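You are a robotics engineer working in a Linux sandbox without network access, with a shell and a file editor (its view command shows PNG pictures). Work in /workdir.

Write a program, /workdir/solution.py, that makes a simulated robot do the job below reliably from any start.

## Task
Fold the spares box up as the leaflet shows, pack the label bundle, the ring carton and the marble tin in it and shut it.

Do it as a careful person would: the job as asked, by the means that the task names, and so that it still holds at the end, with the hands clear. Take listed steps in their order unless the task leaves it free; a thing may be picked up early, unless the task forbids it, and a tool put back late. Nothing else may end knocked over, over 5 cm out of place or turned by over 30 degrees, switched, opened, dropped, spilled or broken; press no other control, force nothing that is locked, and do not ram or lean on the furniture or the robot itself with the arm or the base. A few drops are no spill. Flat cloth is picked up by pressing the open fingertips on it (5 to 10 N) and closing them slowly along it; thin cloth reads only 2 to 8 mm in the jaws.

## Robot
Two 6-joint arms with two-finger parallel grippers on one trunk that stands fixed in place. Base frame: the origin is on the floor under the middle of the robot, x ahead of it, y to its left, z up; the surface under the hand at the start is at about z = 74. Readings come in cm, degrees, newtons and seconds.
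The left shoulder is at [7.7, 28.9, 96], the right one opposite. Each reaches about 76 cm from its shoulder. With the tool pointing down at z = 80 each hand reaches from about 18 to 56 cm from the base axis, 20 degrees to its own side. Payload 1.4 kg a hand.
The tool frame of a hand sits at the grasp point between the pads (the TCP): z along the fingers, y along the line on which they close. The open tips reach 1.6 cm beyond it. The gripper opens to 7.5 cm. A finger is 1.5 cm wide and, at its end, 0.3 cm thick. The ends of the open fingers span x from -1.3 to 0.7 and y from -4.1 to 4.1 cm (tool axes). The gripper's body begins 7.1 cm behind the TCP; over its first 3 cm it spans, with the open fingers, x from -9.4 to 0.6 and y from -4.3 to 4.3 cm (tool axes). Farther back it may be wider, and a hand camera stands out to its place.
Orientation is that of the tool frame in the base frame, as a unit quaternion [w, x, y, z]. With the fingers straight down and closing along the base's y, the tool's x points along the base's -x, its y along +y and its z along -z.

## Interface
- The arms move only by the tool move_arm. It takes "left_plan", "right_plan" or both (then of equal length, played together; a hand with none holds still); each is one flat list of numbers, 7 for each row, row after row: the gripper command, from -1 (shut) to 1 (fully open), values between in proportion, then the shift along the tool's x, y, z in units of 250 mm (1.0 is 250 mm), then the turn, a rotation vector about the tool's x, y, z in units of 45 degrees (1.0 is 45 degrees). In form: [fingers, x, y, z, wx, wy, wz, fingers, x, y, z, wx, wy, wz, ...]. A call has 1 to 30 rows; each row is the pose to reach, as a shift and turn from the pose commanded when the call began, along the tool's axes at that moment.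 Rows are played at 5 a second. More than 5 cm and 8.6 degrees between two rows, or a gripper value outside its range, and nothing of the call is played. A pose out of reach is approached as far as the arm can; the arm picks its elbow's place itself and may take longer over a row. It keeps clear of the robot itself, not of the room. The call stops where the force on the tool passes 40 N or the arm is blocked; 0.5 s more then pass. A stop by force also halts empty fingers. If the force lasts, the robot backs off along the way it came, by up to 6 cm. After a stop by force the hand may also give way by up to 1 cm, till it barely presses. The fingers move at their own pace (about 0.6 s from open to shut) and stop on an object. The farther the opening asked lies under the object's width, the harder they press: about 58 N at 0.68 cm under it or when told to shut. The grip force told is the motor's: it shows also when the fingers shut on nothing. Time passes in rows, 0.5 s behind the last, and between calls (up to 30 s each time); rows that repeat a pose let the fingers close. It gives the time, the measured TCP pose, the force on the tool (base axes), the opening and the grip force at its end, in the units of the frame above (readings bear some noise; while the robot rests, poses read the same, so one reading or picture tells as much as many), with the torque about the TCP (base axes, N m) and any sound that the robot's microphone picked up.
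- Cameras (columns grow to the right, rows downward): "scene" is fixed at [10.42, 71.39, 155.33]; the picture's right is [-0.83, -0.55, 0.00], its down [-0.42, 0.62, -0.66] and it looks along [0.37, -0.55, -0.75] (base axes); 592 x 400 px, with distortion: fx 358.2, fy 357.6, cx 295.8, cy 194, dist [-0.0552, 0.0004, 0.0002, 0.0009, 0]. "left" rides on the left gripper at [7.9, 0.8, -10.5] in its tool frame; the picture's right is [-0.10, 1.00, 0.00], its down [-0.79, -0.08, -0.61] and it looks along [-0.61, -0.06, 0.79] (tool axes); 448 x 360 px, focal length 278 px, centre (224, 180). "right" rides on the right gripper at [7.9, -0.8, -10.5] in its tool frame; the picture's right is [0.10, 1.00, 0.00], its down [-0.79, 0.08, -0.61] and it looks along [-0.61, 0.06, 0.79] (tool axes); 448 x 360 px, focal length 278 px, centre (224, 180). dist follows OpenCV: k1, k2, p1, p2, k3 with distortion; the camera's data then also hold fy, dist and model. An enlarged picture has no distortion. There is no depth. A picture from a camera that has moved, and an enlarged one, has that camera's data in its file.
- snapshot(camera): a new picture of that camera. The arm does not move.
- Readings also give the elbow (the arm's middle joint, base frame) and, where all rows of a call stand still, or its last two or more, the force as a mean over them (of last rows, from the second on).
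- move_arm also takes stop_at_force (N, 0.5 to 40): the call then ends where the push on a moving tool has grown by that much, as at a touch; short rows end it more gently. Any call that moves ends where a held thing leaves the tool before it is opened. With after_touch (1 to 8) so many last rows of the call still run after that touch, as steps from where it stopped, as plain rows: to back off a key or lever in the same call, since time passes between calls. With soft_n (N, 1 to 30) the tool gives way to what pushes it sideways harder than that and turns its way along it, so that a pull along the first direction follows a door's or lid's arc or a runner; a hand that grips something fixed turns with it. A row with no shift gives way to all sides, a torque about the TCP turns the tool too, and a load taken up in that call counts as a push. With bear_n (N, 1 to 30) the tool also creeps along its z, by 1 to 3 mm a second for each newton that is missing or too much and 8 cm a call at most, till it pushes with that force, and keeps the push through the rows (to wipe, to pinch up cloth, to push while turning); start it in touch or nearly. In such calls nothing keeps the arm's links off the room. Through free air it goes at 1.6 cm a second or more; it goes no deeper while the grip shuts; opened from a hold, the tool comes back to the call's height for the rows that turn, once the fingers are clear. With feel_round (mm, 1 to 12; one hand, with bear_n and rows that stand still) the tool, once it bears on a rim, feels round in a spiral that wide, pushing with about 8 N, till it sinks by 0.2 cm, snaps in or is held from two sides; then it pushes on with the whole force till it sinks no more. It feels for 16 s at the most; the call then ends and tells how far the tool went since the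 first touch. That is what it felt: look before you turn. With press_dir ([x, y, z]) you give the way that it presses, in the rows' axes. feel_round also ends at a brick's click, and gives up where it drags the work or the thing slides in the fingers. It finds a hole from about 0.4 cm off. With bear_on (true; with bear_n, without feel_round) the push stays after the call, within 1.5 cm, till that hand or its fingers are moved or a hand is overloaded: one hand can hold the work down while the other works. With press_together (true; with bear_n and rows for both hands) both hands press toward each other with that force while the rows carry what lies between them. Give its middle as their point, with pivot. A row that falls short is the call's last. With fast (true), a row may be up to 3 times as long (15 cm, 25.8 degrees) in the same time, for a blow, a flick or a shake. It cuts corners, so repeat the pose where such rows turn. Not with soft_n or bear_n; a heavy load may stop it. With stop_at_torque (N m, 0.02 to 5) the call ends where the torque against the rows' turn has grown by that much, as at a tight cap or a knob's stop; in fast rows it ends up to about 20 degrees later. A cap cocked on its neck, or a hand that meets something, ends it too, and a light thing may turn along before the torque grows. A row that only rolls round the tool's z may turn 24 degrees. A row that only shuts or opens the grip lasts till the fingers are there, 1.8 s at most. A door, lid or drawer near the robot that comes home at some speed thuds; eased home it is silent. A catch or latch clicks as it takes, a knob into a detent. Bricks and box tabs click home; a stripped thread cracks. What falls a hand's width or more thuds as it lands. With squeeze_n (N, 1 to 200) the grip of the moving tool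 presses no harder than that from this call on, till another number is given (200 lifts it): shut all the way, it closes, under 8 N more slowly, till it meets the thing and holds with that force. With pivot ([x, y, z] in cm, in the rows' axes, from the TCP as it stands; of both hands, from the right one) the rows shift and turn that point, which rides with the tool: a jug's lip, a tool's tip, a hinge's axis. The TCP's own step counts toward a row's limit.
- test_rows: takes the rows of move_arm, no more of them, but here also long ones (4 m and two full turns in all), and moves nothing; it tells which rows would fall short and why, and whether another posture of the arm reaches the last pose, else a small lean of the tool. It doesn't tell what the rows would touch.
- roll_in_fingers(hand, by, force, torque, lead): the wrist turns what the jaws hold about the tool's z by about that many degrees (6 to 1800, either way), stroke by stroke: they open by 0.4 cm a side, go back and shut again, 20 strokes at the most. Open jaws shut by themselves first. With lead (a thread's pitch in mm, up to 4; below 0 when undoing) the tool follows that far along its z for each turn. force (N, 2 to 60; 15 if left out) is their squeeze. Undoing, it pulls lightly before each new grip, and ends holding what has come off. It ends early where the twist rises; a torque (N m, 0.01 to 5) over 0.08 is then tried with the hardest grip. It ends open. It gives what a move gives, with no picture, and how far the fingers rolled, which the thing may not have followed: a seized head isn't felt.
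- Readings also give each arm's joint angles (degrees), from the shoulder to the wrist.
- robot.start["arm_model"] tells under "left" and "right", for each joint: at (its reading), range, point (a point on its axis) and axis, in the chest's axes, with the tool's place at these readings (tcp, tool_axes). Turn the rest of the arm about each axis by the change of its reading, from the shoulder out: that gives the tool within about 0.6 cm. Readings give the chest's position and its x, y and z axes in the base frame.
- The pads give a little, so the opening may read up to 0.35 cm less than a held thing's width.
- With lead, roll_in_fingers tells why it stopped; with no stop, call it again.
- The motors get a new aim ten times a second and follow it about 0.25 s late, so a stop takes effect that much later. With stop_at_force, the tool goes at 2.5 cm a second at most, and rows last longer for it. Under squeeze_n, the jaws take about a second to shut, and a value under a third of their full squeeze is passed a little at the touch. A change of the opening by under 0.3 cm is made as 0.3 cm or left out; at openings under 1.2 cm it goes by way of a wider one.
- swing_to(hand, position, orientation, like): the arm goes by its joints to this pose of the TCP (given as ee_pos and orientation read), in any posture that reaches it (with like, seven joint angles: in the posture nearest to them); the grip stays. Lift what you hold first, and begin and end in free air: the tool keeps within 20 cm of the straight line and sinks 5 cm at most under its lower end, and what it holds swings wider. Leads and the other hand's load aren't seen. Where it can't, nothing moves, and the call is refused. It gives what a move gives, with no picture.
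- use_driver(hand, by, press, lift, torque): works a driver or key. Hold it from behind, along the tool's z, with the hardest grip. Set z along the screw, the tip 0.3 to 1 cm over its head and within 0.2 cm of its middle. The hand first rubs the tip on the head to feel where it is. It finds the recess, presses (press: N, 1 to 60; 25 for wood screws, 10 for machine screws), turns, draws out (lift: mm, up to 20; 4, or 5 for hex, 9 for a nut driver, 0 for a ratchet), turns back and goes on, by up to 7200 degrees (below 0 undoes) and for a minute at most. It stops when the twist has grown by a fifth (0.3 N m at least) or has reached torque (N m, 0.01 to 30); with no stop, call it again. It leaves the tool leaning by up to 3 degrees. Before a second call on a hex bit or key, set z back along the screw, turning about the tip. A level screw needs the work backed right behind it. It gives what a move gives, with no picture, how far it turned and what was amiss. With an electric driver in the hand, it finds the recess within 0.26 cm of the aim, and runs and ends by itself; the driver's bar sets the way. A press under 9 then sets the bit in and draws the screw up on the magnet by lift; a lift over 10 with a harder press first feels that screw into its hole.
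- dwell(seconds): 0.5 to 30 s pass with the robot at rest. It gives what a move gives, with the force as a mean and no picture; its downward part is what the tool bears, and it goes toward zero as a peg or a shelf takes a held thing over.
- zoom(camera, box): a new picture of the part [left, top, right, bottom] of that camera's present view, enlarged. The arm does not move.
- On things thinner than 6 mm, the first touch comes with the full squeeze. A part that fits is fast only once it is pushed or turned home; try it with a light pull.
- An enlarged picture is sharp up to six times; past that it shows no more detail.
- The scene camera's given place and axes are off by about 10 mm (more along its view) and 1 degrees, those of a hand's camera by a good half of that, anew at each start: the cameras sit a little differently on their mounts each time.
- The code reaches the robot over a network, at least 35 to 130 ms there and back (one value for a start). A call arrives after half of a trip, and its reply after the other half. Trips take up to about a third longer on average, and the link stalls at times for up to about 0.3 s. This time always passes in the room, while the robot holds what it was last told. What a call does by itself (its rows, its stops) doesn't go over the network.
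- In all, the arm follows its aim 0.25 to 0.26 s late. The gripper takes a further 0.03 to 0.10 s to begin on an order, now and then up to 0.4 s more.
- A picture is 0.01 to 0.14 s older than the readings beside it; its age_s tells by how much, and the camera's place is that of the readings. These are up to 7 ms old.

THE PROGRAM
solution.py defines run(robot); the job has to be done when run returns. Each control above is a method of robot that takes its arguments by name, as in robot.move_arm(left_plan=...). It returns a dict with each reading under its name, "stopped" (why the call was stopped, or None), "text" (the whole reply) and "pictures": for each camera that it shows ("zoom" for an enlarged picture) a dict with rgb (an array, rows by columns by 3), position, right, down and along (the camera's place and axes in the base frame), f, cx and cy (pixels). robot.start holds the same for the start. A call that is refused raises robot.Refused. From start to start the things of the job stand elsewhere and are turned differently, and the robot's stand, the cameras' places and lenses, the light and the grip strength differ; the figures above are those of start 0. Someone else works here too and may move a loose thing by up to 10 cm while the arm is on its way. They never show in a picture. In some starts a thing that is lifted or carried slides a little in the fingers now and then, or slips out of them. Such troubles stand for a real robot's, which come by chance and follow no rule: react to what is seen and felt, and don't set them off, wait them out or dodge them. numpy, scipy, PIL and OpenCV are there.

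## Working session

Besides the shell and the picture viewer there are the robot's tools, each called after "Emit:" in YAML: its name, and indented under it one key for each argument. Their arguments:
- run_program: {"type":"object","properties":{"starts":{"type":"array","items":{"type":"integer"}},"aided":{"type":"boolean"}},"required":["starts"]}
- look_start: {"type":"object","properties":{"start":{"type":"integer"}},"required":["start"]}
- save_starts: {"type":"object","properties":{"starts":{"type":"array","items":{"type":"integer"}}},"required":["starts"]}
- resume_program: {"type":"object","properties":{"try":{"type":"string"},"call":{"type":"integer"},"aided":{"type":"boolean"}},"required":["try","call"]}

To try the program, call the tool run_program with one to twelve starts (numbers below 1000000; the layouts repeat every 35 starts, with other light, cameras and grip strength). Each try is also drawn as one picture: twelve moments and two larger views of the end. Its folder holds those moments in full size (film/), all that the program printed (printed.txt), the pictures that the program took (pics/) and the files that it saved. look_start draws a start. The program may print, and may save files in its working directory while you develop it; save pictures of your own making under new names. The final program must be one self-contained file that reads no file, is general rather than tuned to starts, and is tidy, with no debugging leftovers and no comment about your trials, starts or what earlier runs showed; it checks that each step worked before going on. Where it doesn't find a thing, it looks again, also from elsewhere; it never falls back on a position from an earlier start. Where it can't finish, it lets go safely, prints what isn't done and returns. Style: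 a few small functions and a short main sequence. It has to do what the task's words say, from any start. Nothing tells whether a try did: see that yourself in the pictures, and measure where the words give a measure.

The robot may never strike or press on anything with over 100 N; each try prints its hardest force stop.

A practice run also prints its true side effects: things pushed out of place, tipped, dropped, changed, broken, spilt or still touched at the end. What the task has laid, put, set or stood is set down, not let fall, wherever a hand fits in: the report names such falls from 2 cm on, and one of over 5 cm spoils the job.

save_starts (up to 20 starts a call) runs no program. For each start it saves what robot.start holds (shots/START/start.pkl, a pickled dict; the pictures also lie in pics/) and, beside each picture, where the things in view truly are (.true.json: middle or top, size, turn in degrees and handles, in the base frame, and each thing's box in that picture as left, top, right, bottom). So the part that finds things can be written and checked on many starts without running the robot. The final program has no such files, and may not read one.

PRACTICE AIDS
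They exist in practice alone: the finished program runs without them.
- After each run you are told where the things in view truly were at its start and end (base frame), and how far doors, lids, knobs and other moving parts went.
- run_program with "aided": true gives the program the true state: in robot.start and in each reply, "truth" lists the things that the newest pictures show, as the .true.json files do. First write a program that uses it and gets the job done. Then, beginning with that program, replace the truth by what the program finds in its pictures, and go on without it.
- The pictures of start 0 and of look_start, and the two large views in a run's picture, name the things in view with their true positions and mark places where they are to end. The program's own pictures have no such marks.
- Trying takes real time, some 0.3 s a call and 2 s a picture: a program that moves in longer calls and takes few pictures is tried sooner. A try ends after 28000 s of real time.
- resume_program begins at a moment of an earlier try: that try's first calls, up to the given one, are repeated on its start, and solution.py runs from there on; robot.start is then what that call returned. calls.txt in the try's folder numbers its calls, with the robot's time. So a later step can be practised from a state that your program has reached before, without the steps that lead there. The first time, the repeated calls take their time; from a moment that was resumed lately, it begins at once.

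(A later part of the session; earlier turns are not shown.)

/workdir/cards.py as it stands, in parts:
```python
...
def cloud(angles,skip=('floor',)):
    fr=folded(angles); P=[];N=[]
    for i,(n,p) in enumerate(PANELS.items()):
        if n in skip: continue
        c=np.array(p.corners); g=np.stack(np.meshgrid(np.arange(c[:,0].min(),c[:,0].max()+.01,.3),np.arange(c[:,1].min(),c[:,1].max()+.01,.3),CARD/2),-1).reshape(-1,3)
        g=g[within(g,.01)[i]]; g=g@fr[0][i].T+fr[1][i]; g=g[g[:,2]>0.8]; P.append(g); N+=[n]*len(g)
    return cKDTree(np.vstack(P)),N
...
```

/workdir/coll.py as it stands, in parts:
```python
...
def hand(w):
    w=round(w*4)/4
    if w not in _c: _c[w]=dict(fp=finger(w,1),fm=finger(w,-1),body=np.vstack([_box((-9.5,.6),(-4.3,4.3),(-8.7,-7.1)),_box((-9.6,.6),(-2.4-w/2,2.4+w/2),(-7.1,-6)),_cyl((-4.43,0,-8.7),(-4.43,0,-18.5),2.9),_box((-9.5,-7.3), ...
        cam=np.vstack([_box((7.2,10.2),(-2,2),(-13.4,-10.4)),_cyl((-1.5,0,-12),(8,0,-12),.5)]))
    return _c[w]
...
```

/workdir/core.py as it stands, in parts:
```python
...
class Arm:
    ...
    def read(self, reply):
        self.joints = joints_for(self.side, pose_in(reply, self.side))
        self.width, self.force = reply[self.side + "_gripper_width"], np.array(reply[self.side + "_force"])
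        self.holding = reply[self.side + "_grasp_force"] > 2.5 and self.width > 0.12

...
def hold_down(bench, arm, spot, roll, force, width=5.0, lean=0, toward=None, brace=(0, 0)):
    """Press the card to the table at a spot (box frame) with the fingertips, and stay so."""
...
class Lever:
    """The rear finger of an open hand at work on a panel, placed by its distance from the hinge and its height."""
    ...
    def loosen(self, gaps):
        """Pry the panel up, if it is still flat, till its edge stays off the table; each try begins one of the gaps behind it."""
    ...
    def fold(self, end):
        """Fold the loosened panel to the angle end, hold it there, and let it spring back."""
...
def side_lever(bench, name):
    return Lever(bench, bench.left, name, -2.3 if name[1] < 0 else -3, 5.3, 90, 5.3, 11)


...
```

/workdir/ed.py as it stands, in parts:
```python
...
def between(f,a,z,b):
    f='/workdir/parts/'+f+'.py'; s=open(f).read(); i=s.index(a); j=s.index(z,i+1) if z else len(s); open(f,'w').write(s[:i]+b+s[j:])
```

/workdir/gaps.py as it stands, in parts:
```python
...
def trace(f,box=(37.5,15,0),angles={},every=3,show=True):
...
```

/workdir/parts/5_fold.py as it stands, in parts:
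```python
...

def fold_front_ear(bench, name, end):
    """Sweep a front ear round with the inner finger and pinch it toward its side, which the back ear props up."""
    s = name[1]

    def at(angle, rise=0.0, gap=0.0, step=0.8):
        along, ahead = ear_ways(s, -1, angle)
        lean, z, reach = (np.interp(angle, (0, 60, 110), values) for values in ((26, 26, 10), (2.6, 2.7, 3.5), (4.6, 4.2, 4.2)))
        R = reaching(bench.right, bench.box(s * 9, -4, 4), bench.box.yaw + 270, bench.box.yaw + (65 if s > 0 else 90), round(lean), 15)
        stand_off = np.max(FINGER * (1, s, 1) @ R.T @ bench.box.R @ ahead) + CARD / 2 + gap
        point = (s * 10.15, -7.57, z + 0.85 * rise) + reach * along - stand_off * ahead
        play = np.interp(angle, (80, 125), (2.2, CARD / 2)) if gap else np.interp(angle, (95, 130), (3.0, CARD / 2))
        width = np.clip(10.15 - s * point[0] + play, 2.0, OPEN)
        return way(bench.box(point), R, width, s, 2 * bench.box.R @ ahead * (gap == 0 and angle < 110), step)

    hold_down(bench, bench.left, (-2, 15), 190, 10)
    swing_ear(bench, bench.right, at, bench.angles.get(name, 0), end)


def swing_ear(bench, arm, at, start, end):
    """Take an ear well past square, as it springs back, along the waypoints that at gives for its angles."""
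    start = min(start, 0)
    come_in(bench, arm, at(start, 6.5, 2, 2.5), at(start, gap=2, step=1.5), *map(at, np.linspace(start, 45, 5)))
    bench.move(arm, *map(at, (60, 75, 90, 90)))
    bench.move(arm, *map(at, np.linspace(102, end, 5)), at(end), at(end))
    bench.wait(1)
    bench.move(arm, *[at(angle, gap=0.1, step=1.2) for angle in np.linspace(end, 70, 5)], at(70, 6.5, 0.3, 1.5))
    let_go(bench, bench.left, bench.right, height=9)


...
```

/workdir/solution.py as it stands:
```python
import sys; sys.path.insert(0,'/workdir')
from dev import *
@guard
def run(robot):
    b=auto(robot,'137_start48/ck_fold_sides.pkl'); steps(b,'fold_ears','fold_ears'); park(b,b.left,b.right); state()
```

```bash
cd /workdir; cat > /tmp/e.py <<'X'
from ed import *
old=open('tmp/parts_136/5_fold.py').read()
a=old.index('def fold_front_ear'); b=old.index('def swing_ear')
between('5_fold','def fold_front_ear','def swing_ear',old[a:b])
X
PYTHONPATH=. python3 /tmp/e.py; sh build.sh; diff parts/5_fold.py tmp/parts_136/5_fold.py; cp full.py solution.py
```

```text
52d51
<     point[0] = max(point[0], bench.edge + 3.3)
```

Emit:
run_program:
  starts: [33,48]
  aided: true

```text
start 33: the program ran to its end; ended at 548 s after 289 calls; force stops 2, the hardest at 40 N; side effects: none; picture: runs/139_start33/film.png
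truly, at the start (base frame, cm): spares box middle [49.3, 30.2, 74.1], turned 12.0 degrees; label bundle middle [43.5, 3.0, 74.9], turned 169.0 degrees; spares box inside top [49.2, 30.4, 74.3], turned 12.0 degrees; ring carton middle [60.3, -0.6, 75.0], turned -7.0 degrees; spares box left side middle [36.7, 27.6, 74.1], turned to 0.0 degrees (shut 90.0, open 0.0); spares box left front ear middle [38.9, 17.3, 74.1], turned to -0.0 degrees (shut 90.0, open 0.0); big gear middle [44.4, -31.5, 77.0], turned -90.0 degrees; spares box left back ear middle [34.6, 37.9, 74.1], turned to 0.0 degrees (shut 90.0, open 0.0); gear guard middle [45.4, -56.0, 75.2], turned -90.0 degrees; idler gear middle [55.4, -32.5, 75.4], turned -90.0 degrees; spares box front wall middle [51.4, 19.8, 74.1], turned to -0.0 degrees (shut 90.0, open 0.0); spares box wall top middle [52.0, 16.9, 74.1], turned to -0.0 degrees (shut 90.0, open 0.0); spares box back wall middle [47.1, 40.6, 74.1], turned to 0.0 degrees (shut 90.0, open 0.0); spares box inner wall middle [52.6, 14.0, 74.1], turned to 0.0 degrees (shut 90.0, open 0.0); spares box left lid wing middle [33.5, 48.3, 74.1], turned to 0.0 degrees (shut 90.0, open 0.0); spindle gear middle [53.9, -23.5, 77.5], turned -90.0 degrees
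truly, at the end (base frame, cm): spares box middle [39.8, 15.1, 74.2], turned 3.0 degrees; label bundle middle [48.4, -14.9, 74.9], turned 167.0 degrees; spares box inside top [39.8, 15.3, 74.3], turned 3.0 degrees; ring carton middle [56.7, -7.7, 75.0], turned -9.0 degrees; marble tin middle [38.4, -11.9, 75.0], turned -11.0 degrees; spares box wall top middle [40.6, 1.6, 74.2], turned to 0.1 degrees (shut 90.0, open 0.0); spares box inner wall middle [40.8, -1.3, 74.2], turned to -0.0 degrees (shut 90.0, open 0.0); spares box lid middle [38.6, 35.7, 74.2], turned to -0.1 degrees (shut 90.0, open 0.0); spares box front wall middle [40.4, 4.6, 74.2], turned to 0.1 degrees (shut 90.0, open 0.0); spares box left front ear middle [29.5, 4.0, 76.7], turned to -7.6 degrees (shut 90.0, open 0.0); spares box back wall middle [39.2, 25.7, 74.2], turned to 0.1 degrees (shut 90.0, open 0.0); spares box left back ear middle [28.3, 25.0, 76.7], turned to -7.5 degrees (shut 90.0, open 0.0); spares box left lid wing middle [26.9, 35.4, 74.2], turned to 0.1 degrees (shut 90.0, open 0.0); spares box right lid wing middle [50.3, 36.7, 74.2], turned to 0.2 degrees (shut 90.0, open 0.0); spares box lid flap middle [38.1, 45.3, 74.2], turned to 0.1 degrees (shut 90.0, open 0.0); spares box right front ear middle [53.2, 5.4, 74.2], turned to 0.2 degrees (shut 90.0, open 0.0)
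truly, parts that move: spares box left side turns from 90 (shut) to 0 (open) degrees: 0 at the start, -4.5 to 144.5 on the way, 81.5 at the end; spares box left front ear turns from 90 (shut) to 0 (open) degrees: -0 at the start, -22.5 to -0 on the way, -7.6 at the end; spares box left back ear turns from 90 (shut) to 0 (open) degrees: 0 at the start, -22.5 to 0 on the way, -7.5 at the end; spares box front wall turns from 90 (shut) to 0 (open) degrees: -0 at the start, -0 to 0.2 on the way, 0.1 at the end; spares box wall top turns from 90 (shut) to 0 (open) degrees: -0 at the start, -0.1 to 0.2 on the way, 0.1 at the end; spares box back wall turns from 90 (shut) to 0 (open) degrees: 0 at the start, 0 to 0.1 on the way, 0.1 at the end; spares box inner wall turns from 90 (shut) to 0 (open) degrees: 0 at the start, -0.1 to 0 on the way, -0 at the end; spares box left lid wing turns from 90 (shut) to 0 (open) degrees: 0 at the start, 0 to 0.1 on the way, 0.1 at the end
A step was broken off: stopped in row 14 (right hand): the force on the tool passed its limit at 40 N (the readings are from after the stop); the commanded pose is now the measured one
A step was broken off: stopped in row 14 (right hand): the force on the tool passed its limit at 40 N (the readings are from after the stop); the commanded pose is now the measured one

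start 48: the program ran to its end; ended at 1083 s after 459 calls; force stops 0; side effects: none; picture: runs/139_start48/film.png
truly, at the start (base frame, cm): spares box middle [38.7, 3.5, 74.1], turned 2.0 degrees; label bundle middle [53.8, -29.9, 74.9], turned -55.0 degrees; spares box inside top [38.7, 3.7, 74.3], turned 2.0 degrees; ring carton middle [40.6, -26.4, 75.0], turned 0.0 degrees; marble tin middle [29.0, -20.8, 75.0], turned -78.0 degrees; spares box left side middle [25.9, 3.0, 74.1], turned to 0.0 degrees (shut 90.0, open 0.0); spares box left front ear middle [26.3, -7.5, 74.1], turned to -0.0 degrees (shut 90.0, open 0.0); spindle gear middle [38.9, -38.5, 77.5], turned -90.0 degrees; spares box inner wall middle [39.4, -13.0, 74.1], turned to -0.0 degrees (shut 90.0, open 0.0); spares box left back ear middle [25.6, 13.5, 74.1], turned to 0.0 degrees (shut 90.0, open 0.0); spares box front wall middle [39.1, -7.1, 74.1], turned to -0.0 degrees (shut 90.0, open 0.0); spares box wall top middle [39.3, -10.1, 74.1], turned to -0.0 degrees (shut 90.0, open 0.0); spindle gear middle [47.4, -38.5, 77.5], turned -90.0 degrees; spares box back wall middle [38.3, 14.1, 74.1], turned to -0.0 degrees (shut 90.0, open 0.0); big gear middle [29.4, -46.5, 77.0], turned -90.0 degrees; idler gear middle [40.4, -47.5, 75.4], turned -90.0 degrees
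truly, at the end (base frame, cm): spindle gear middle [38.9, -38.5, 77.5], turned -90.0 degrees; big gear middle [29.4, -46.5, 77.0], turned -90.0 degrees; filling nozzle middle [40.9, 53.0, 76.5], turned -90.0 degrees; spindle gear middle [47.4, -38.5, 77.5], turned -90.0 degrees; idler gear middle [40.4, -47.5, 75.4], turned -90.0 degrees; filling nozzle middle [48.4, 53.0, 76.5], turned -90.0 degrees; spares box back wall middle [37.4, 11.9, 76.8], turned to 89.6 degrees (shut 90.0, open 0.0); crank middle [54.4, -48.4, 77.8], turned -90.0 degrees; star knob middle [57.4, 53.0, 76.3], turned -90.0 degrees; crank rest middle [54.4, -48.5, 75.4], turned -90.0 degrees; spares box wall top middle [37.0, -3.7, 79.5], turned to 89.5 degrees (shut 90.0, open 0.0); spares box inner wall middle [37.0, -3.3, 76.9], turned to 89.7 degrees (shut 90.0, open 0.0); spares box lid middle [37.2, 4.5, 79.1], turned to 92.9 degrees (shut 90.0, open 0.0); spares box left lid wing middle [27.8, 4.5, 77.1], turned to 98.3 degrees (shut 90.0, open 0.0); spares box left side middle [27.0, 4.2, 76.8], turned to 89.5 degrees (shut 90.0, open 0.0); gear guard middle [30.4, -71.0, 75.2], turned -90.0 degrees
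truly, parts that move: spares box left side turns from 90 (shut) to 0 (open) degrees: 0 at the start, 0 to 142.8 on the way, 89.5 at the end; spares box left front ear turns from 90 (shut) to 0 (open) degrees: -0 at the start, -18 to 144.8 on the way, 89.6 at the end; spares box inner wall turns from 90 (shut) to 0 (open) degrees: -0 at the start, -2.2 to 109.7 on the way, 89.7 at the end; spares box left back ear turns from 90 (shut) to 0 (open) degrees: 0 at the start, -17.9 to 163.5 on the way, 89.6 at the end; spares box front wall turns from 90 (shut) to 0 (open) degrees: -0 at the start, -0.1 to 90.5 on the way, 89.5 at the end; spares box wall top turns from 90 (shut) to 0 (open) degrees: -0 at the start, -0.1 to 103.8 on the way, 89.5 at the end; spares box back wall turns from 90 (shut) to 0 (open) degrees: -0 at the start, -1.2 to 90.5 on the way, 89.6 at the end; spares box lid turns from 90 (shut) to 0 (open) degrees: 0 at the start, -0.4 to 92.9 on the way, 92.9 at the end
```

```bash
cd /workdir; cp core.py solution.py; grep "survey\|^off\|STUCK\|NOTE" runs/139_start48/log.txt | cut -c1-110; echo; grep -v "find \|look_from" runs/139_start33/log.txt | cut -c1-170 | head -120
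```

```text
off 0.1,-0.1,0.0 0.8494328885220899
88 survey m1093 38.3,14.7,-0.2
110 survey m740 39.9,15.9,-6.8 s-=82(+2)
117 survey m780 38.2,14.8,-2.3
138 survey m706 38.0,14.6,-2.3 s+=83(+1)
149 survey m826 38.0,14.6,-2.3 e-+=91(-1)
160 survey m855 38.2,14.8,-2.3 e++=93(-2)
170 survey m812 38.4,14.4,-2.3 e--=12(+0)
180 survey m862 38.4,14.8,-0.3 e--=80(+2)
190 survey m787 38.4,15.0,-0.3 e+-=85(-1)
210 survey m959 38.0,14.6,-2.3 front=28(-0) top=50(+3)
STUCK stopped in row 5 (right hand): the held thing left the tool; the commanded pose is now the measured one 
238 survey m535 38.0,14.8,-2.3 inner=101(-3) front=90(-3) top=78(+14)
246 survey m711 38.2,14.7,-2.3 inner=89(+2) front=90(-2) top=90(-4)
254 survey m720 38.4,14.7,-2.3
261 survey m810 37.8,4.3,0.0 ERR 0.7,0.3,1.2
275 survey m843 37.1,4.5,0.0 w-=18(+4)
291 survey m692 37.1,4.3,0.0 w-=98(+1)
302 survey m748 37.4,4.3,0.0 w+=18(+3)
317 survey m707 37.4,4.1,0.0 w+=98(-0)
349 survey m612 37.4,4.5,0.0 flap=70(+3)
363 survey m597 37.4,5.0,0.0 back=32(+1) lid=0(-0)
384 survey m587 37.6,4.5,0.0
411 survey m596 37.6,4.5,0.0
431 survey m590 37.8,4.5,0.0
458 survey m334 37.6,3.9,-2.0 ERR 0.1,0.0,-1.8 back=90(-4) lid=93(-1) w-=98(-3) flap=87(-1) w+=98(-3)

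  target 38.6,-11.3
  target 49.8,-12.2
  target 57.3,-6.9
off 0.2,-0.1,0.0 0.5381964377562074
159 survey m924 40.5,16.3,2.5
CK set_up 159
160 come_in r 6.5,-6.7,-0.7 e-1.5,-0.4,-1.0 F2,-2,16 w0.0 
161 come_in l -12.4,-1.9,3.6 e-0.4,0.4,-0.2 F1,-0,1 w5.0 
162 meet_edge l -13.4,-2.0,0.0 e-0.6,0.3,-0.5 F0,1,2 w7.5 
163 meet_edge l -11.8,-2.5,0.2 e1.1,-0.2,0.1 F-3,2,1 w7.5 
164 meet_edge l -11.5,-2.2,-0.3 e0.2,0.1,-0.2 F-11,3,2 w7.5 [40.4,16.5 2] ls=-4
165 pry l -11.1,-1.5,1.0 e0.2,0.8,-0.2 F-9,2,-4 w7.5 [40.7,16.8 0] ls=9
166 pry l -10.8,-1.1,1.7 e-0.3,1.2,-0.5 F-10,1,-4 w7.5 [40.9,16.9 -1 T1] ls=14
167 pry l -10.1,-1.1,3.0 e-0.2,1.2,-0.2 F-9,1,-2 w7.5 [40.9,17.0 -1] ls=34 rs=1
168 withdraw l -12.6,-1.9,2.0 e0.3,0.4,-0.1 F2,-1,-1 w7.5 [40.9,16.9 -1] ls=13
169 fold l -8.5,-2.2,4.7 e0.4,0.1,0.2 F-4,-1,-4 w3.1 [41.3,17.3 -3] ls=86
170 fold l -6.4,-2.3,4.4 e0.4,-0.0,0.1 F-4,-1,2 w3.1 [41.3,17.3 -4] ls=114
171 fold l -5.2,-2.5,3.4 e0.2,-0.2,0.4 F-3,-0,9 w2.8 ls=139 lfe=-7 lbe=-7
172 fold l -5.0,-2.5,3.1 e0.3,-0.2,0.4 F-3,-1,11 w2.8 ls=143 lfe=-17 lbe=-17
173 fold l -4.9,-2.6,3.0 e0.3,-0.3,0.3 F-3,1,10 w2.8 ls=144 lfe=-21 lbe=-21
wait lfe=-22 lbe=-22
175 fold l -9.2,-2.2,4.4 e-0.0,0.1,-0.1 F1,0,-2 w3.0 ls=83 lfe=-8 lbe=-8
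176 let_go l -8.8,14.5,9.4 e-0.3,-0.0,-0.1 F3,-1,-0 w3.0 r 2.7,-16.4,9.5 e-0.2,-0.1,-0.1 F4,1,1 w0.0 ls=82
179 survey m783 41.7,17.6,-4.1 s-=82(+2)
180 slide l -0.6,23.9,-0.1 e-0.6,-0.1,-0.1 F1,1,8 w0.0 r -0.6,-12.7,-0.2 e-0.6,-0.7,-0.2 F-2,-2,7 w0.0 
181 slide l -4.7,20.0,0.0 e-0.4,-0.3,0.1 F5,4,8 w0.0 r -1.1,-16.2,-0.1 e-0.4,-0.7,0.1 F3,7,6 w0.0 [39.7,14.6 1] 
182 slide l -4.4,20.1,8.0 e0.3,0.1,0.0 F-0,0,-1 w0.0 r -0.7,-16.0,7.9 e0.4,0.2,0.0 F0,1,-1 w0.0 
183 let_go l -0.8,23.3,9.2 e-0.1,-0.1,-0.2 F-0,1,-1 w0.0 r -0.3,-17.3,9.6 e0.0,-0.3,0.2 F3,3,1 w0.0 
186 survey m847 39.8,14.4,1.0
187 come_in r -3.9,0.1,-0.2 e-1.0,-0.8,-0.5 F-5,-3,24 w0.0 
189 come_in l 11.4,3.0,3.4 e-0.5,-0.0,-0.4 F0,0,1 w5.0 
190 meet_edge l 12.5,3.3,0.2 e-0.3,0.3,-0.3 F-5,2,5 w7.5 
191 meet_edge l 11.6,2.9,0.4 e-0.5,-0.1,0.2 F9,-0,2 w7.5 
192 meet_edge l 11.4,2.9,0.2 e-0.2,-0.1,0.3 F11,-0,5 w7.5 
193 pry l 11.2,2.9,1.2 e0.1,-0.1,-0.6 F12,0,-3 w7.5 rs=10
194 pry l 11.1,3.0,2.1 e0.4,-0.0,-0.6 F13,-2,-2 w7.5 [39.6,14.7 1 T2] rs=13
195 pry l 10.9,3.0,3.1 e0.7,0.0,-0.6 F14,-1,-2 w7.5 [39.6,14.7 1 T5] 
196 withdraw l 12.9,3.1,1.9 e-0.4,0.1,-0.2 F-7,1,1 w7.5 [39.6,14.7 1] rs=0
197 fold l 5.4,3.1,4.2 e-4.0,0.1,-0.3 F6,-0,-1 w3.0 
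198 fold l 4.7,3.3,3.8 e-2.6,0.3,-0.5 F-5,0,-0 w3.0 
199 fold l 4.9,3.2,2.4 e-0.9,0.2,-0.6 F-4,1,1 w2.8 
200 fold l 5.7,2.9,2.3 e0.1,-0.1,-0.1 F-4,0,1 w2.5 
201 fold l 5.5,3.0,2.3 e-0.2,-0.0,-0.1 F4,-0,-1 w2.5 [39.7,14.7 1] 
wait 
203 fold l 9.5,3.1,4.4 e0.0,0.1,-0.1 F4,-0,-1 w2.9 
204 let_go l 4.2,14.1,9.4 e0.0,0.2,-0.0 F4,0,0 w2.9 r -4.1,-16.6,9.5 e-0.1,-0.1,-0.1 F2,2,0 w0.0 
207 survey m824 40.0,14.4,1.0 e++=0(-2) s+=0(+0) e+-=-0(+1)
208 come_in r -4.2,0.1,-0.2 e-1.1,-0.9,-0.5 F-5,-0,25 w0.0 
210 come_in l 11.6,2.9,3.3 e-0.4,-0.1,-0.5 F-1,1,1 w5.0 
211 meet_edge l 12.5,3.3,0.2 e-0.4,0.3,-0.3 F-1,1,6 w7.5 
212 meet_edge l 11.5,2.9,0.4 e-0.4,-0.1,0.2 F7,0,2 w7.5 
213 meet_edge l 11.2,2.9,0.2 e-0.3,-0.1,0.3 F11,-1,4 w7.5 
214 pry l 11.1,2.9,1.1 e0.1,-0.1,-0.6 F12,-1,-4 w7.5 rs=8
215 pry l 10.9,3.0,2.3 e0.4,0.0,-0.5 F13,-1,-1 w7.5 [39.6,14.8 2 T2] rs=12
216 pry l 10.7,3.1,3.2 e0.7,0.1,-0.5 F14,-2,-1 w7.5 [39.6,14.8 2 T5] 
217 withdraw l 12.9,3.0,2.2 e-0.3,-0.0,0.0 F-6,2,2 w7.5 [39.6,14.8 2] rs=0
218 fold l 5.2,3.0,4.2 e-4.0,0.0,-0.3 F5,0,-1 w3.0 rbe=1
219 fold l 4.4,3.3,3.7 e-2.7,0.3,-0.6 F-4,1,0 w3.0 
220 fold l 4.8,3.1,2.2 e-0.8,0.1,-0.7 F-3,1,-0 w2.7 
221 fold l 5.6,2.9,2.5 e0.1,-0.1,0.0 F-4,0,1 w2.4 [39.7,14.8 2] 
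222 fold l 5.1,3.0,2.3 e-0.3,0.0,-0.1 F-6,1,0 w2.4 
wait 
224 fold l 9.3,3.1,4.3 e-0.1,0.1,-0.2 F5,-1,-1 w2.9 
225 let_go l 3.9,14.1,9.2 e-0.1,0.2,-0.2 F4,1,-0 w2.9 r -4.6,-16.6,9.6 e-0.3,-0.1,-0.0 F1,2,-0 w0.0 
228 survey m818 40.0,14.8,3.0 e++=1(-2) s+=-0(+0) e+-=0(+1)
229 come_in r -4.2,0.1,-0.2 e-1.2,-0.9,-0.5 F-5,-1,24 w0.0 
231 come_in l 11.4,3.1,3.4 e-0.5,0.1,-0.4 F-1,1,1 w5.0 
232 meet_edge l 12.5,3.1,0.2 e-0.4,0.1,-0.3 F-0,-0,7 w7.5 
233 meet_edge l 11.4,2.9,0.3 e-0.5,-0.1,0.2 F6,-0,2 w7.5 
234 meet_edge l 11.3,2.9,0.2 e-0.2,-0.1,0.3 F11,1,3 w7.5 
235 pry l 11.2,2.9,1.1 e0.1,-0.1,-0.6 F10,0,-3 w7.5 rs=9
236 pry l 11.0,3.0,2.3 e0.4,0.0,-0.4 F14,-0,-3 w7.5 [39.7,14.9 2 T2] rs=13
237 pry l 10.8,3.0,3.1 e0.7,0.0,-0.6 F14,-1,-2 w7.5 [39.6,14.9 2 T5] 
238 withdraw l 12.7,2.9,2.2 e-0.5,-0.1,0.0 F-5,1,0 w7.5 [39.7,14.9 2] rs=0
STUCK stopped in row 14 (right hand): the force on the tool passed its limit at 40 N (the readings are from after the stop); the commanded pose is now the measured one []
240 release l 11.2,2.7,3.4 e0.3,-0.1,0.1 F3,-0,0 w7.5 [39.8,14.9 2] rfe=1
241 lift_clea l 11.6,2.5,11.2 e0.4,-0.2,-0.8 F1,-1,-1 w7.5 
242 lift_clea r -3.8,0.3,11.1 e-0.2,-0.2,-0.9 F0,-0,-1 w0.0 
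245 let_go l 4.6,13.8,11.8 e-0.0,0.1,-0.2 F4,-1,1 w7.5 r -4.8,-16.5,11.9 e-0.2,-0.2,-0.1 F2,3,0 w0.0 
NOTE broken off
248 survey m853 40.0,14.7,3.0 e++=1(-2) s+=0(+0) e+-=1(-0)
249 come_in r -4.3,0.0,-0.2 e-1.2,-0.9,-0.4 F-6,-3,26 w0.0 
251 come_in l 11.6,2.8,3.4 e-0.4,-0.2,-0.5 F-2,-1,1 w5.0 
252 meet_edge l 12.6,3.2,0.2 e-0.2,0.2,-0.3 F0,-1,7 w7.5 
253 meet_edge l 11.5,2.9,0.3 e-0.6,-0.1,0.2 F8,-1,2 w7.5 
254 meet_edge l 11.3,2.9,0.2 e-0.2,-0.1,0.3 F10,-1,4 w7.5 
255 pry l 11.2,2.9,1.4 e0.1,-0.1,-0.4 F12,-2,-3 w7.5 [39.8,15.0 3] rs=11
256 pry l 11.0,3.0,2.2 e0.4,-0.0,-0.6 F14,-1,-2 w7.5 [39.8,15.0 3 T3] 
257 pry l 10.8,3.0,3.2 e0.8,0.0,-0.6 F15,-1,-1 w7.5 [39.7,15.0 3 T6] rs=12
258 withdraw l 12.9,3.1,2.1 e-0.4,0.1,-0.1 F-5,0,1 w7.5 [39.7,15.0 3] rs=0
259 fold l 5.4,3.1,4.2 e-4.0,0.1,-0.3 F5,-0,-2 w3.0 [39.8,15.0 3] rbe=0
260 fold l 4.7,3.3,3.8 e-2.5,0.3,-0.5 F-5,2,1 w3.0 
261 fold l 5.0,3.1,2.4 e-0.8,0.1,-0.5 F-4,0,-0 w2.7 
262 fold l 5.8,2.9,2.3 e0.2,-0.1,-0.1 F-3,1,1 w2.4 
263 fold l 5.4,3.0,2.2 e-0.2,-0.0,-0.2 F5,-1,-0 w2.4 
wait 
265 fold l 9.4,3.1,4.4 e-0.1,0.1,-0.2 F5,-3,-1 w3.0 
266 let_go l 4.4,14.0,9.4 e-0.0,0.3,-0.0 F3,-0,-1 w3.0 r -5.0,-16.6,9.3 e-0.1,-0.3,-0.2 F2,2,-0 w0.0 
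269 survey m860 40.0,14.8,3.0 e++=0(-1) s+=-0(-1) e+-=1(+0)
270 come_in r -4.3,0.1,-0.2 e-1.2,-0.8,-0.4 F-5,-1,24 w0.0 
272 come_in l 11.5,3.0,3.5 e-0.5,0.0,-0.4 F-1,0,0 w5.1 [39.8,15.1 3] 
273 meet_edge l 12.6,3.2,0.2 e-0.2,0.2,-0.3 F1,0,7 w7.5 [39.9,15.1 3] 
274 meet_edge l 11.5,2.9,0.4 e-0.6,-0.1,0.2 F8,-0,2 w7.5 
275 meet_edge l 11.3,3.0,0.2 e-0.2,-0.0,0.3 F11,-0,4 w7.5 
276 pry l 11.2,3.0,1.2 e0.1,-0.0,-0.6 F10,1,-4 w7.5 [39.8,15.1 3] rs=10
277 pry l 11.1,3.0,2.4 e0.4,-0.0,-0.4 F14,-1,-2 w7.5 [39.8,15.1 3 T3] rs=11
278 pry l 10.9,3.1,3.0 e0.7,0.1,-0.8 F14,0,-1 w7.5 [39.8,15.1 3 T5] 
279 withdraw l 12.9,2.9,2.1 e-0.3,-0.1,0.1 F-5,2,2 w7.5 [39.8,15.1 3] rs=0 ls=82
STUCK stopped in row 14 (right hand): the force on the tool passed its limit at 40 N (the readings are from after the stop); the commanded pose is now the measured one []
281 release l 11.2,2.6,3.6 e0.3,-0.1,-0.0 F3,-0,0 w7.5 rfe=0
282 lift_clea l 11.7,2.5,11.2 e0.4,-0.1,-0.8 F1,1,-1 w7.5 
283 lift_clea r -4.1,0.4,11.2 e-0.2,0.0,-0.8 F0,-0,-2 w0.0 
286 let_go l 4.5,13.7,12.0 e-0.1,-0.0,-0.0 F4,-0,-1 w7.5 r -5.1,-16.5,11.8 e-0.2,-0.2,-0.2 F2,2,0 w0.0 
NOTE broken off
289 survey m848 40.0,15.0,3.0 e++=0(-2) s+=-0(+0) e+-=0(+1)
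run:5 steps:160 fold_sides:1699 crease:1641 achieve:1629 Stuck("couldn't fold the side")
```

```bash
cd /workdir; cat coll.py; cat gaps.py; cat cards.py | head -50; cat mock.py | head -50
```

```text
import numpy as np
from kin import *
from scipy.spatial import cKDTree
def _box(x,y,z,d=0.7):
    g=[np.linspace(a,b,max(2,int((b-a)/d)+2)) for a,b in (x,y,z)]
    return np.stack(np.meshgrid(*g),-1).reshape(-1,3)
def _cyl(a,b,r,d=0.8):
    a,b=np.array(a,float),np.array(b,float); z=(b-a)/np.linalg.norm(b-a); x=np.cross(z,[0.3,0.5,0.81]); x/=np.linalg.norm(x); y=np.cross(z,x)
    t=np.linspace(0,2*np.pi,int(6.3*r/d)+3,endpoint=False); s=np.linspace(0,1,int(np.linalg.norm(b-a)/d)+2)
    return (a+s[:,None,None]*(b-a)+r*(np.cos(t)[None,:,None]*x+np.sin(t)[None,:,None]*y)).reshape(-1,3)
H=[0,1,2.5,4.5,6,7,7.6]; XB=[-.7,-1.9,-3.2,-5,-7,-9.6,-9.6]; TH=[.25,.42,.7,1.5,2.1,2.4,2.4]
def finger(w,s):
    P=[]
    for h in np.linspace(0,7.6,20):
        xs=np.linspace(np.interp(h,H,XB),0.6,int((0.6-np.interp(h,H,XB))/0.5)+2)
        for y in (0,np.interp(h,H,TH)): P+=[(x,s*(w/2+y),1.6-h) for x in xs]
    return np.array(P)
_c={}
def hand(w):
    w=round(w*4)/4
    if w not in _c: _c[w]=dict(fp=finger(w,1),fm=finger(w,-1),body=np.vstack([_box((-9.5,.6),(-4.3,4.3),(-8.7,-7.1)),_box((-9.6,.6),(-2.4-w/2,2.4+w/2),(-7.1,-6)),_cyl((-4.43,0,-8.7),(-4.43,0,-18.5),2.9),_box((-9.5,-7.3),(-1.7,1.7),(-11,-8.7))]),
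        cam=np.vstack([_box((7.2,10.2),(-2,2),(-13.4,-10.4)),_cyl((-1.5,0,-12),(8,0,-12),.5)]))
    return _c[w]
def parts(h,p,R,w):
    out={k:v@R.T+p for k,v in hand(w).items()}
    q=ik(h,p,R)
    if q is not None:
        _,_,ax,pt=fk(h,q); n=-np.cross(ax[1],(pt[4]-pt[3])/L3)
        out['wrist']=np.vstack([_cyl(pt[4]+2*n,pt[4]+8*n,3.1),_cyl(pt[3]-3.5*ax[1],pt[3]+3.5*ax[1],3.3),_cyl(pt[3],pt[4]+5*n,3.2),_cyl(pt[3],pt[3]+3*n,3.2)])
        out['fore']=_cyl(pt[2]+[0,0,2],pt[3],4.4,1.5)
    return out
ARM=('wrist','fore'); PAD=2.0
def dist(A,B,arm=False):
    best=(99,)
    for k,a in A.items():
        t=cKDTree(a)
        for l,b in B.items():
            if arm and not (k in ARM or l in ARM): continue
            d=t.query(b,distance_upper_bound=best[0]+PAD+.1)[0].min()-PAD*(k in ARM or l in ARM)
            if d<best[0]: best=(d,k,l)
    return best
def split(h,p,R,w):
    P=parts(h,p,R,w); return np.vstack([v for k,v in P.items() if k not in ARM]),np.vstack([v for k,v in P.items() if k in ARM])
def trees(L):
    return [cKDTree(np.unique((np.vstack([x[i] for x in L])/.5).round(),axis=0)*.5) for i in (0,1)]
def gap(T,X,top=6,arm=False):
    return min(top,*[T[i].query(X[j][::3],distance_upper_bound=top+PAD)[0].min()-PAD*(i or j) for i in (0,1) for j in (0,1) if i or j or not arm])
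"""per-call clearances (commanded poses, with feedforward) of a step: arm pairs / hand pairs"""
import sys,pickle,numpy as np
sys.path.insert(0,'/workdir')
import core,coll,mock,kin
from core import *
from scipy.spatial import cKDTree
def two(A,B):
    best={0:(15,'',''),1:(15,'','')}
    for k,a in A.items():
        t=cKDTree(a)
        for l,b in B.items():
            arm=int(k in coll.ARM or l in coll.ARM)
            d=t.query(b[::2],distance_upper_bound=best[arm][0]+2.1)[0].min()-2*arm
            if d<best[arm][0]: best[arm]=(d,k,l)
    return best
def axes(P):
    L=[]
    for h in ('left','right'):
        T,_,p=chain(h,joints_for(h,Frame(P[h][1],P[h][0]))); t=np.linspace(0,1,21)[:,None]; p=np.vstack([p[:5],T(-4.43,0,-10)])
        L.append(np.vstack([p[i]+t*(p[i+1]-p[i]) for i in (1,2,3,4)]))
    D=np.linalg.norm(L[0][:,None]-L[1][None],axis=2); D[63:,63:]+=6; D[42:63,63:]+=2; D[63:,42:63]+=2; i,j=np.unravel_index(D.argmin(),D.shape)
    return D[i,j],'ufwh'[i//21]+'ufwh'[j//21]
def trace(f,box=(37.5,15,0),angles={},every=3,show=True):
    r=mock.Mock(17); b=Bench(r); b.box=on_table(*box); b.angles=dict(angles); out=[]; st={'on':False}
    def move_arm(left_plan=None,right_plan=None,**kw):
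        pl={h:np.reshape(v,(-1,7)) for h,v in (('left',left_plan),('right',right_plan)) if v is not None}
        P0=dict(r.P); n=len(next(iter(pl.values()))); g={0:(15,'',''),1:(15,'','')}; lim=99; ax=(99,'')
        for i in range(n):
            for h,v in pl.items():
                p0,R0=P0[h]; r.P[h]=(p0+R0@v[i,1:4]*25,R0@turn(v[i,4:]*45)); r.w[h]=(v[i,0]+1)*3.75
            if st['on'] and (i%every==0 or i==n-1):
                x=two(*[coll.parts(h,*r.P[h],r.w[h]) for h in ('left','right')]); g={k:min(g[k],x[k]) for k in g}
                ax=min(ax,axes(r.P)); lim=min(lim,*[leeway(h,Frame(r.P[h][1],r.P[h][0])) for h in pl])
        if st['on']:
            fr=sys._getframe(1)
            while fr.f_code.co_name in ('move','work','move_both','come_in','mb'): fr=fr.f_back
            out.append((fr.f_code.co_name[:7],g[1],g[0],lim,ax))
        return r.reply()
    r.move_arm=move_arm
    def take(reply):
        for a in (b.left,b.right):
            j=joints_for(a.side,a.goal.tool); a.joints=j-bent(j,a.flaws); a.width=a.goal.width; a.holding=True
        return reply
    b.take=take
    b.move_both({arm: arm.unwound([look_down(b, arm, y)]) for arm, y in {b.left: 33 if box[1] < 9 else 18, b.right: -14}.items()})
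    st['on']=True
    try: f(b)
    except Stuck as e: print('Stuck',e)
    if show: print(' '.join(f"{n}:{a[0]:.1f}{a[1][:1]}{a[2][:1]}/{h[0]:.1f}/{x[0]:.1f}{x[1]}"+(f'!{l:.0f}' if l<3 else '') for n,a,h,l,x in out if a[0]<4 or h[0]<3 or l<3 or x[0]<16))
    return out

def brief(f,box,angles={},every=3):
    o=trace(f,box,angles,every,False)
    a=min(o,key=lambda r:r[1]); h=min(o,key=lambda r:r[2]); x=min(o,key=lambda r:r[4])
    return f"arm {a[1][0]:.1f}{a[0][:4]} hand {h[2][0]:.1f}{h[0][:4]} axis {x[4][0]:.1f}{x[4][1]}{x[0][:4]} lim {min(r[3] for r in o):.0f}"
def walls(b,arm,extra=()):
    """gap of a hand (goal pose) to the tray's walls"""
    T=b.box.inv@arm.goal.tool; P=np.vstack([v@T.R.T+T.t for v in coll.hand(arm.goal.width).values()])
    B=[((-10.3,-8,0),(-10,7.7,5.5)),((10,-8,0),(10.3,7.7,5.5)),((-10.3,-8,0),(10.3,-7.1,5.6)),((-10.3,7.4,0),(-4.2,8.2,5.5)),((4.2,7.4,0),(10.3,8.2,5.5)),*extra]
    return min(np.linalg.norm(np.maximum(np.maximum(np.array(a)-P,P-np.array(c)),0),axis=1).min() for a,c in B)
"""gap of the commanded hands to the card, row by row"""
from gaps import *
def cloud(angles,skip=('floor',)):
    fr=folded(angles); P=[];N=[]
    for i,(n,p) in enumerate(PANELS.items()):
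        if n in skip: continue
        c=np.array(p.corners); g=np.stack(np.meshgrid(np.arange(c[:,0].min(),c[:,0].max()+.01,.3),np.arange(c[:,1].min(),c[:,1].max()+.01,.3),CARD/2),-1).reshape(-1,3)
        g=g[within(g,.01)[i]]; g=g@fr[0][i].T+fr[1][i]; g=g[g[:,2]>0.8]; P.append(g); N+=[n]*len(g)
    return cKDTree(np.vstack(P)),N
TRAY={('side',-1):90,('side',1):90,('ear',-1,-1):90,('ear',1,-1):90,('ear',-1,1):90,('ear',1,1):90,'front':90,'top':88,'inner':92}
def rows_of(f,box,angles):
    out=[]; _plan=Arm.plan; on=[0]
    def plan(a,rows):
        if on[0]:
            fr=sys._getframe(1)
            while fr.f_code.co_name in ('move','work','move_both','<dictcomp>','mb'): fr=fr.f_back
            out.append((fr.f_code.co_name,a.side,rows))
        return _plan(a,rows)
    Arm.plan=plan
    def g(b): on[0]=1; f(b)
    trace(g,box,angles,99,False); Arm.plan=_plan
    return out
def card_gaps(f,box,angles,side,arm=False):
    tree,N=cloud(angles); B=on_table(*box).inv; res=[]
    for name,s,rows in rows_of(f,box,angles):
        if s!=side: continue
        L=[]
        for T,w in rows:
            best=(99,)
            for k,v in (coll.parts(s,T.t,T.R,w) if arm else {k:T(v) for k,v in coll.hand(w).items()}).items():
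                d,i=tree.query(B(v)); j=d.argmin()
                if d[j]<best[0]: best=(d[j],k,N[i[j]],B(T(0,0,TIP)))
            L.append(best)
        res.append((name,L))
    return res
"""kinematic stand-in for the robot: checks reach, row sizes, hand-hand, hand-chest and hand-table clearance"""
import sys,pickle,json,os,glob,importlib.util,numpy as np
from scipy.spatial.transform import Rotation as Rot
sys.path.insert(0,'/workdir')
from kin import *; import coll
class Refused(Exception): pass
class Mock:
    Refused=Refused
    def __init__(s,n,start=None):
        s.start=start or pickle.load(open(f'/workdir/shots/{n}/start.pkl','rb')); s.pics=pickle.load(open(f'/workdir/shots/{n}/start.pkl','rb'))['pictures']
        T={}
        for f in glob.glob(f'/workdir/shots/{n}/pics/*.true.json'):
            t=json.load(open(f)); T.update({x['name']:x for x in (t if isinstance(t,list) else t['things'])})
        s.start['truth']=list(T.values()); s._n=0; s.P={}; s.w={}
        for h in BASE:
            q=s.start[h+'_orientation']; s.P[h]=(np.array(s.start[h+'_ee_pos']),Rot.from_quat([*q[1:],q[0]]).as_matrix()); s.w[h]=s.start[h+'_gripper_width']
    def reply(s):
        r={k:v for k,v in s.start.items()}; r['text']=''; r['stopped']=None
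        for h in BASE:
            q=Rot.from_matrix(s.P[h][1]).as_quat(); r[h+'_ee_pos']=list(s.P[h][0]); r[h+'_orientation']=[q[3],*q[:3]]; r[h+'_gripper_width']=s.w[h]
        return r
    def move_arm(s,left_plan=None,right_plan=None,**kw):
        s._n+=1; pl={h:np.reshape(v,(-1,7)) for h,v in (('left',left_plan),('right',right_plan)) if v is not None}
        P0=dict(s.P); bad={}
        def note(k,v,*a):
            if k not in bad or v<bad[k][0]: bad[k]=(round(float(v),1),*a)
        n=len(next(iter(pl.values())))
        for i in range(n):
            for h,v in pl.items():
                p0,R0=P0[h]; p=p0+R0@v[i,1:4]*25; R=R0@Rot.from_rotvec(v[i,4:]*np.pi/4).as_matrix()
                if np.linalg.norm(p-s.P[h][0])>5.001 or np.degrees(Rot.from_matrix(s.P[h][1].T@R).magnitude())>8.6: note('STEP '+h,-1,i)
                s.P[h]=(p,R); s.w[h]=(v[i,0]+1)*3.75
                m=margin(h,p,R)
                if m<2: note('limit '+h,m,i,np.round(p,0),None if ik(h,p,R) is None else ik(h,p,R).round())
            if i%2 and i<n-1: continue
            A={h:coll.parts(h,*s.P[h],s.w[h]) for h in BASE}
            d=coll.dist(A['left'],A['right'],bool(os.environ.get('FF')))
            if d[0]<float(os.environ.get("GAP",1.2)): note('hands',d[0],i,*d[1:])
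            for h in pl:
                for k,X in A[h].items():
                    if k[0]!='f' or k=='fore':
                        if X[:,2].min()<75.5 and not os.environ.get("FF"): note('table '+h,X[:,2].min()-74,i,k)
                    Y=X[(abs(X[:,1])<42)&(X[:,2]>83)&(X[:,2]<93)]
                    if len(Y) and Y[:,0].min()<16.2 and k!='fore': note('chest '+h,Y[:,0].min(),i,k,Y[Y[:,0].argmin()].round())
        for k,v in bad.items(): print('call',s._n,k,*v)
        return s.reply()
    def snapshot(s,camera): s._n+=1; r=s.reply(); r['pictures']={camera:s.pics[camera]}; return r
    def zoom(s,camera,box): return s.snapshot(camera)
    def dwell(s,seconds): s._n+=1; return s.reply()
if __name__=='__main__':
```

```bash
cd /workdir; cat > t82.py <<'X'
from cards import *
from multiprocessing import Pool
import itertools
def go(args):
    spot,roll,lean,toward,X=args
    def f(b):
        hold_down(b,b.right,spot,roll,18,0,lean,toward,(3,0))
        T=b.box.inv@b.right.goal.tool
        P=np.vstack([T(v) for v in coll.hand(0).values()]); tree,_=cloud({('side',-1):84}); f.card=tree.query(P)[0].min()
        side_lever(b,('side',1)).loosen((1.1,)).fold(156)
    Lever.angle=lambda s:170
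    o=trace(f,(X,14.6,1),{('side',-1):84,('side',1):15},4,False); o=[r for r in o if r[0]=='fold']
    return f"{args} card {f.card:.1f} "+' '.join(f"{r[1][0]:.1f}/{r[2][0]:.1f}{r[2][1][0]}{r[2][2][0]}/{r[4][0]:.0f}" for r in o[:4])+f" lim {min(r[3] for r in o):.0f}"
A=[((-4.5,1),275,30,50,37.6)]+[((x,y),roll,lean,toward,40.2) for (x,y) in ((-1.5,1),(-1.5,-1)) for roll in (260,275,295) for lean,toward in ((30,50),(38,50),(38,70),(34,30))]
for l in Pool(2).map(go,A): print(l)
X
time OMP_NUM_THREADS=1 python3 t82.py
```

```text
((-4.5, 1), 275, 30, 50, 37.6) card 0.9 6.9/10.5fb/23 6.8/9.6fb/25 7.6/10.1fb/24 8.2/10.8fb/24 lim 15
((-1.5, 1), 260, 30, 50, 40.2) card 2.5 3.3/6.1fb/22 2.8/5.1fb/22 3.5/5.3fb/23 4.0/6.0fb/23 lim 9
((-1.5, 1), 260, 38, 50, 40.2) card 1.5 5.9/7.7fb/25 5.5/6.7fb/26 6.2/7.0fb/26 6.7/7.6fb/26 lim 9
((-1.5, 1), 260, 38, 70, 40.2) card 3.3 4.7/6.4fb/24 4.4/5.9fb/25 4.8/6.0fb/25 5.1/6.4fb/25 lim 9
((-1.5, 1), 260, 34, 30, 40.2) card 0.9 6.0/7.9fb/22 5.5/6.9fb/24 6.2/7.1fb/23 6.8/7.8fb/23 lim 9
((-1.5, 1), 275, 30, 50, 40.2) card 2.5 4.4/8.4fb/23 3.9/7.3fb/23 4.6/7.6fb/24 5.1/8.3fb/24 lim 9
((-1.5, 1), 275, 38, 50, 40.2) card 1.6 6.8/9.6fb/25 6.4/8.5fb/26 7.0/8.8fb/26 7.5/9.5fb/26 lim 9
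((-1.5, 1), 275, 38, 70, 40.2) card 3.3 5.4/7.7fb/25 5.0/6.8fb/25 5.5/7.1fb/26 5.9/7.7fb/26 lim 9
((-1.5, 1), 275, 34, 30, 40.2) card 1.0 7.2/10.3fb/22 6.6/9.3fb/24 7.3/9.4fb/23 7.9/10.1fb/23 lim 9
((-1.5, 1), 295, 30, 50, 40.2) card 1.6 5.9/10.9fb/23 5.5/10.0fb/24 6.1/10.2fb/25 6.7/10.8fb/24 lim 9
((-1.5, 1), 295, 38, 50, 40.2) card 0.6 8.2/12.2fb/26 7.7/11.2fb/27 8.4/11.4fb/27 8.9/12.0fb/27 lim 9
((-1.5, 1), 295, 38, 70, 40.2) card 2.4 6.6/10.7fb/26 6.3/9.6fb/26 6.8/10.0fb/27 7.1/10.6fb/27 lim 9
((-1.5, 1), 295, 34, 30, 40.2) card 0.1 8.7/12.0fb/23 8.0/11.1fb/24 8.7/11.2fb/24 9.3/11.8fb/23 lim 9
((-1.5, -1), 260, 30, 50, 40.2) card 2.5 4.4/6.8fb/24 4.0/6.0fb/24 4.6/6.2fb/24 5.1/6.8fb/24 lim 9
((-1.5, -1), 260, 38, 50, 40.2) card 1.6 7.2/8.8fb/27 6.8/8.0fb/27 7.4/8.3fb/28 7.8/8.8fb/28 lim 9
((-1.5, -1), 260, 38, 70, 40.2) card 3.3 5.8/8.1fb/26 4.7/7.6fb/26 4.9/7.8fb/26 5.5/8.1fb/27 lim 9
((-1.5, -1), 260, 34, 30, 40.2) card 1.0 6.3/8.2fb/23 5.9/7.2fb/25 6.5/7.5fb/24 7.1/8.1fb/24 lim 9
((-1.5, -1), 275, 30, 50, 40.2) card 2.5 5.3/8.7fb/24 4.9/7.7fb/24 5.5/8.0fb/25 6.0/8.6fb/25 lim 9
((-1.5, -1), 275, 38, 50, 40.2) card 1.6 7.9/10.3fb/27 7.6/9.3fb/28 8.2/9.7fb/28 8.6/10.3fb/28 lim 9
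((-1.5, -1), 275, 38, 70, 40.2) card 3.3 6.8/8.9fb/27 5.8/8.1fb/27 6.0/8.4fb/27 6.7/8.9fb/28 lim 9
((-1.5, -1), 275, 34, 30, 40.2) card 1.0 7.4/10.5fb/23 6.9/9.4fb/25 7.6/9.6fb/24 8.2/10.3fb/24 lim 9
((-1.5, -1), 295, 30, 50, 40.2) card 1.6 6.9/11.9fb/25 6.4/10.9fb/26 7.0/11.1fb/26 7.5/11.7fb/26 lim 9
((-1.5, -1), 295, 38, 50, 40.2) card 0.6 9.2/13.1fb/27 8.9/12.2fb/29 9.4/12.4fb/28 9.9/13.0fb/28 lim 9
((-1.5, -1), 295, 38, 70, 40.2) card 2.4 8.1/11.6fb/28 7.3/10.5fb/28 7.5/11.0fb/28 8.2/11.6fb/29 lim 9
((-1.5, -1), 295, 34, 30, 40.2) card 0.1 8.9/12.9fb/24 8.4/12.1fb/25 9.0/12.2fb/25 9.6/12.7fb/25 lim 9
real	0m3.969s
user	0m6.847s
sys	0m0.130s
```

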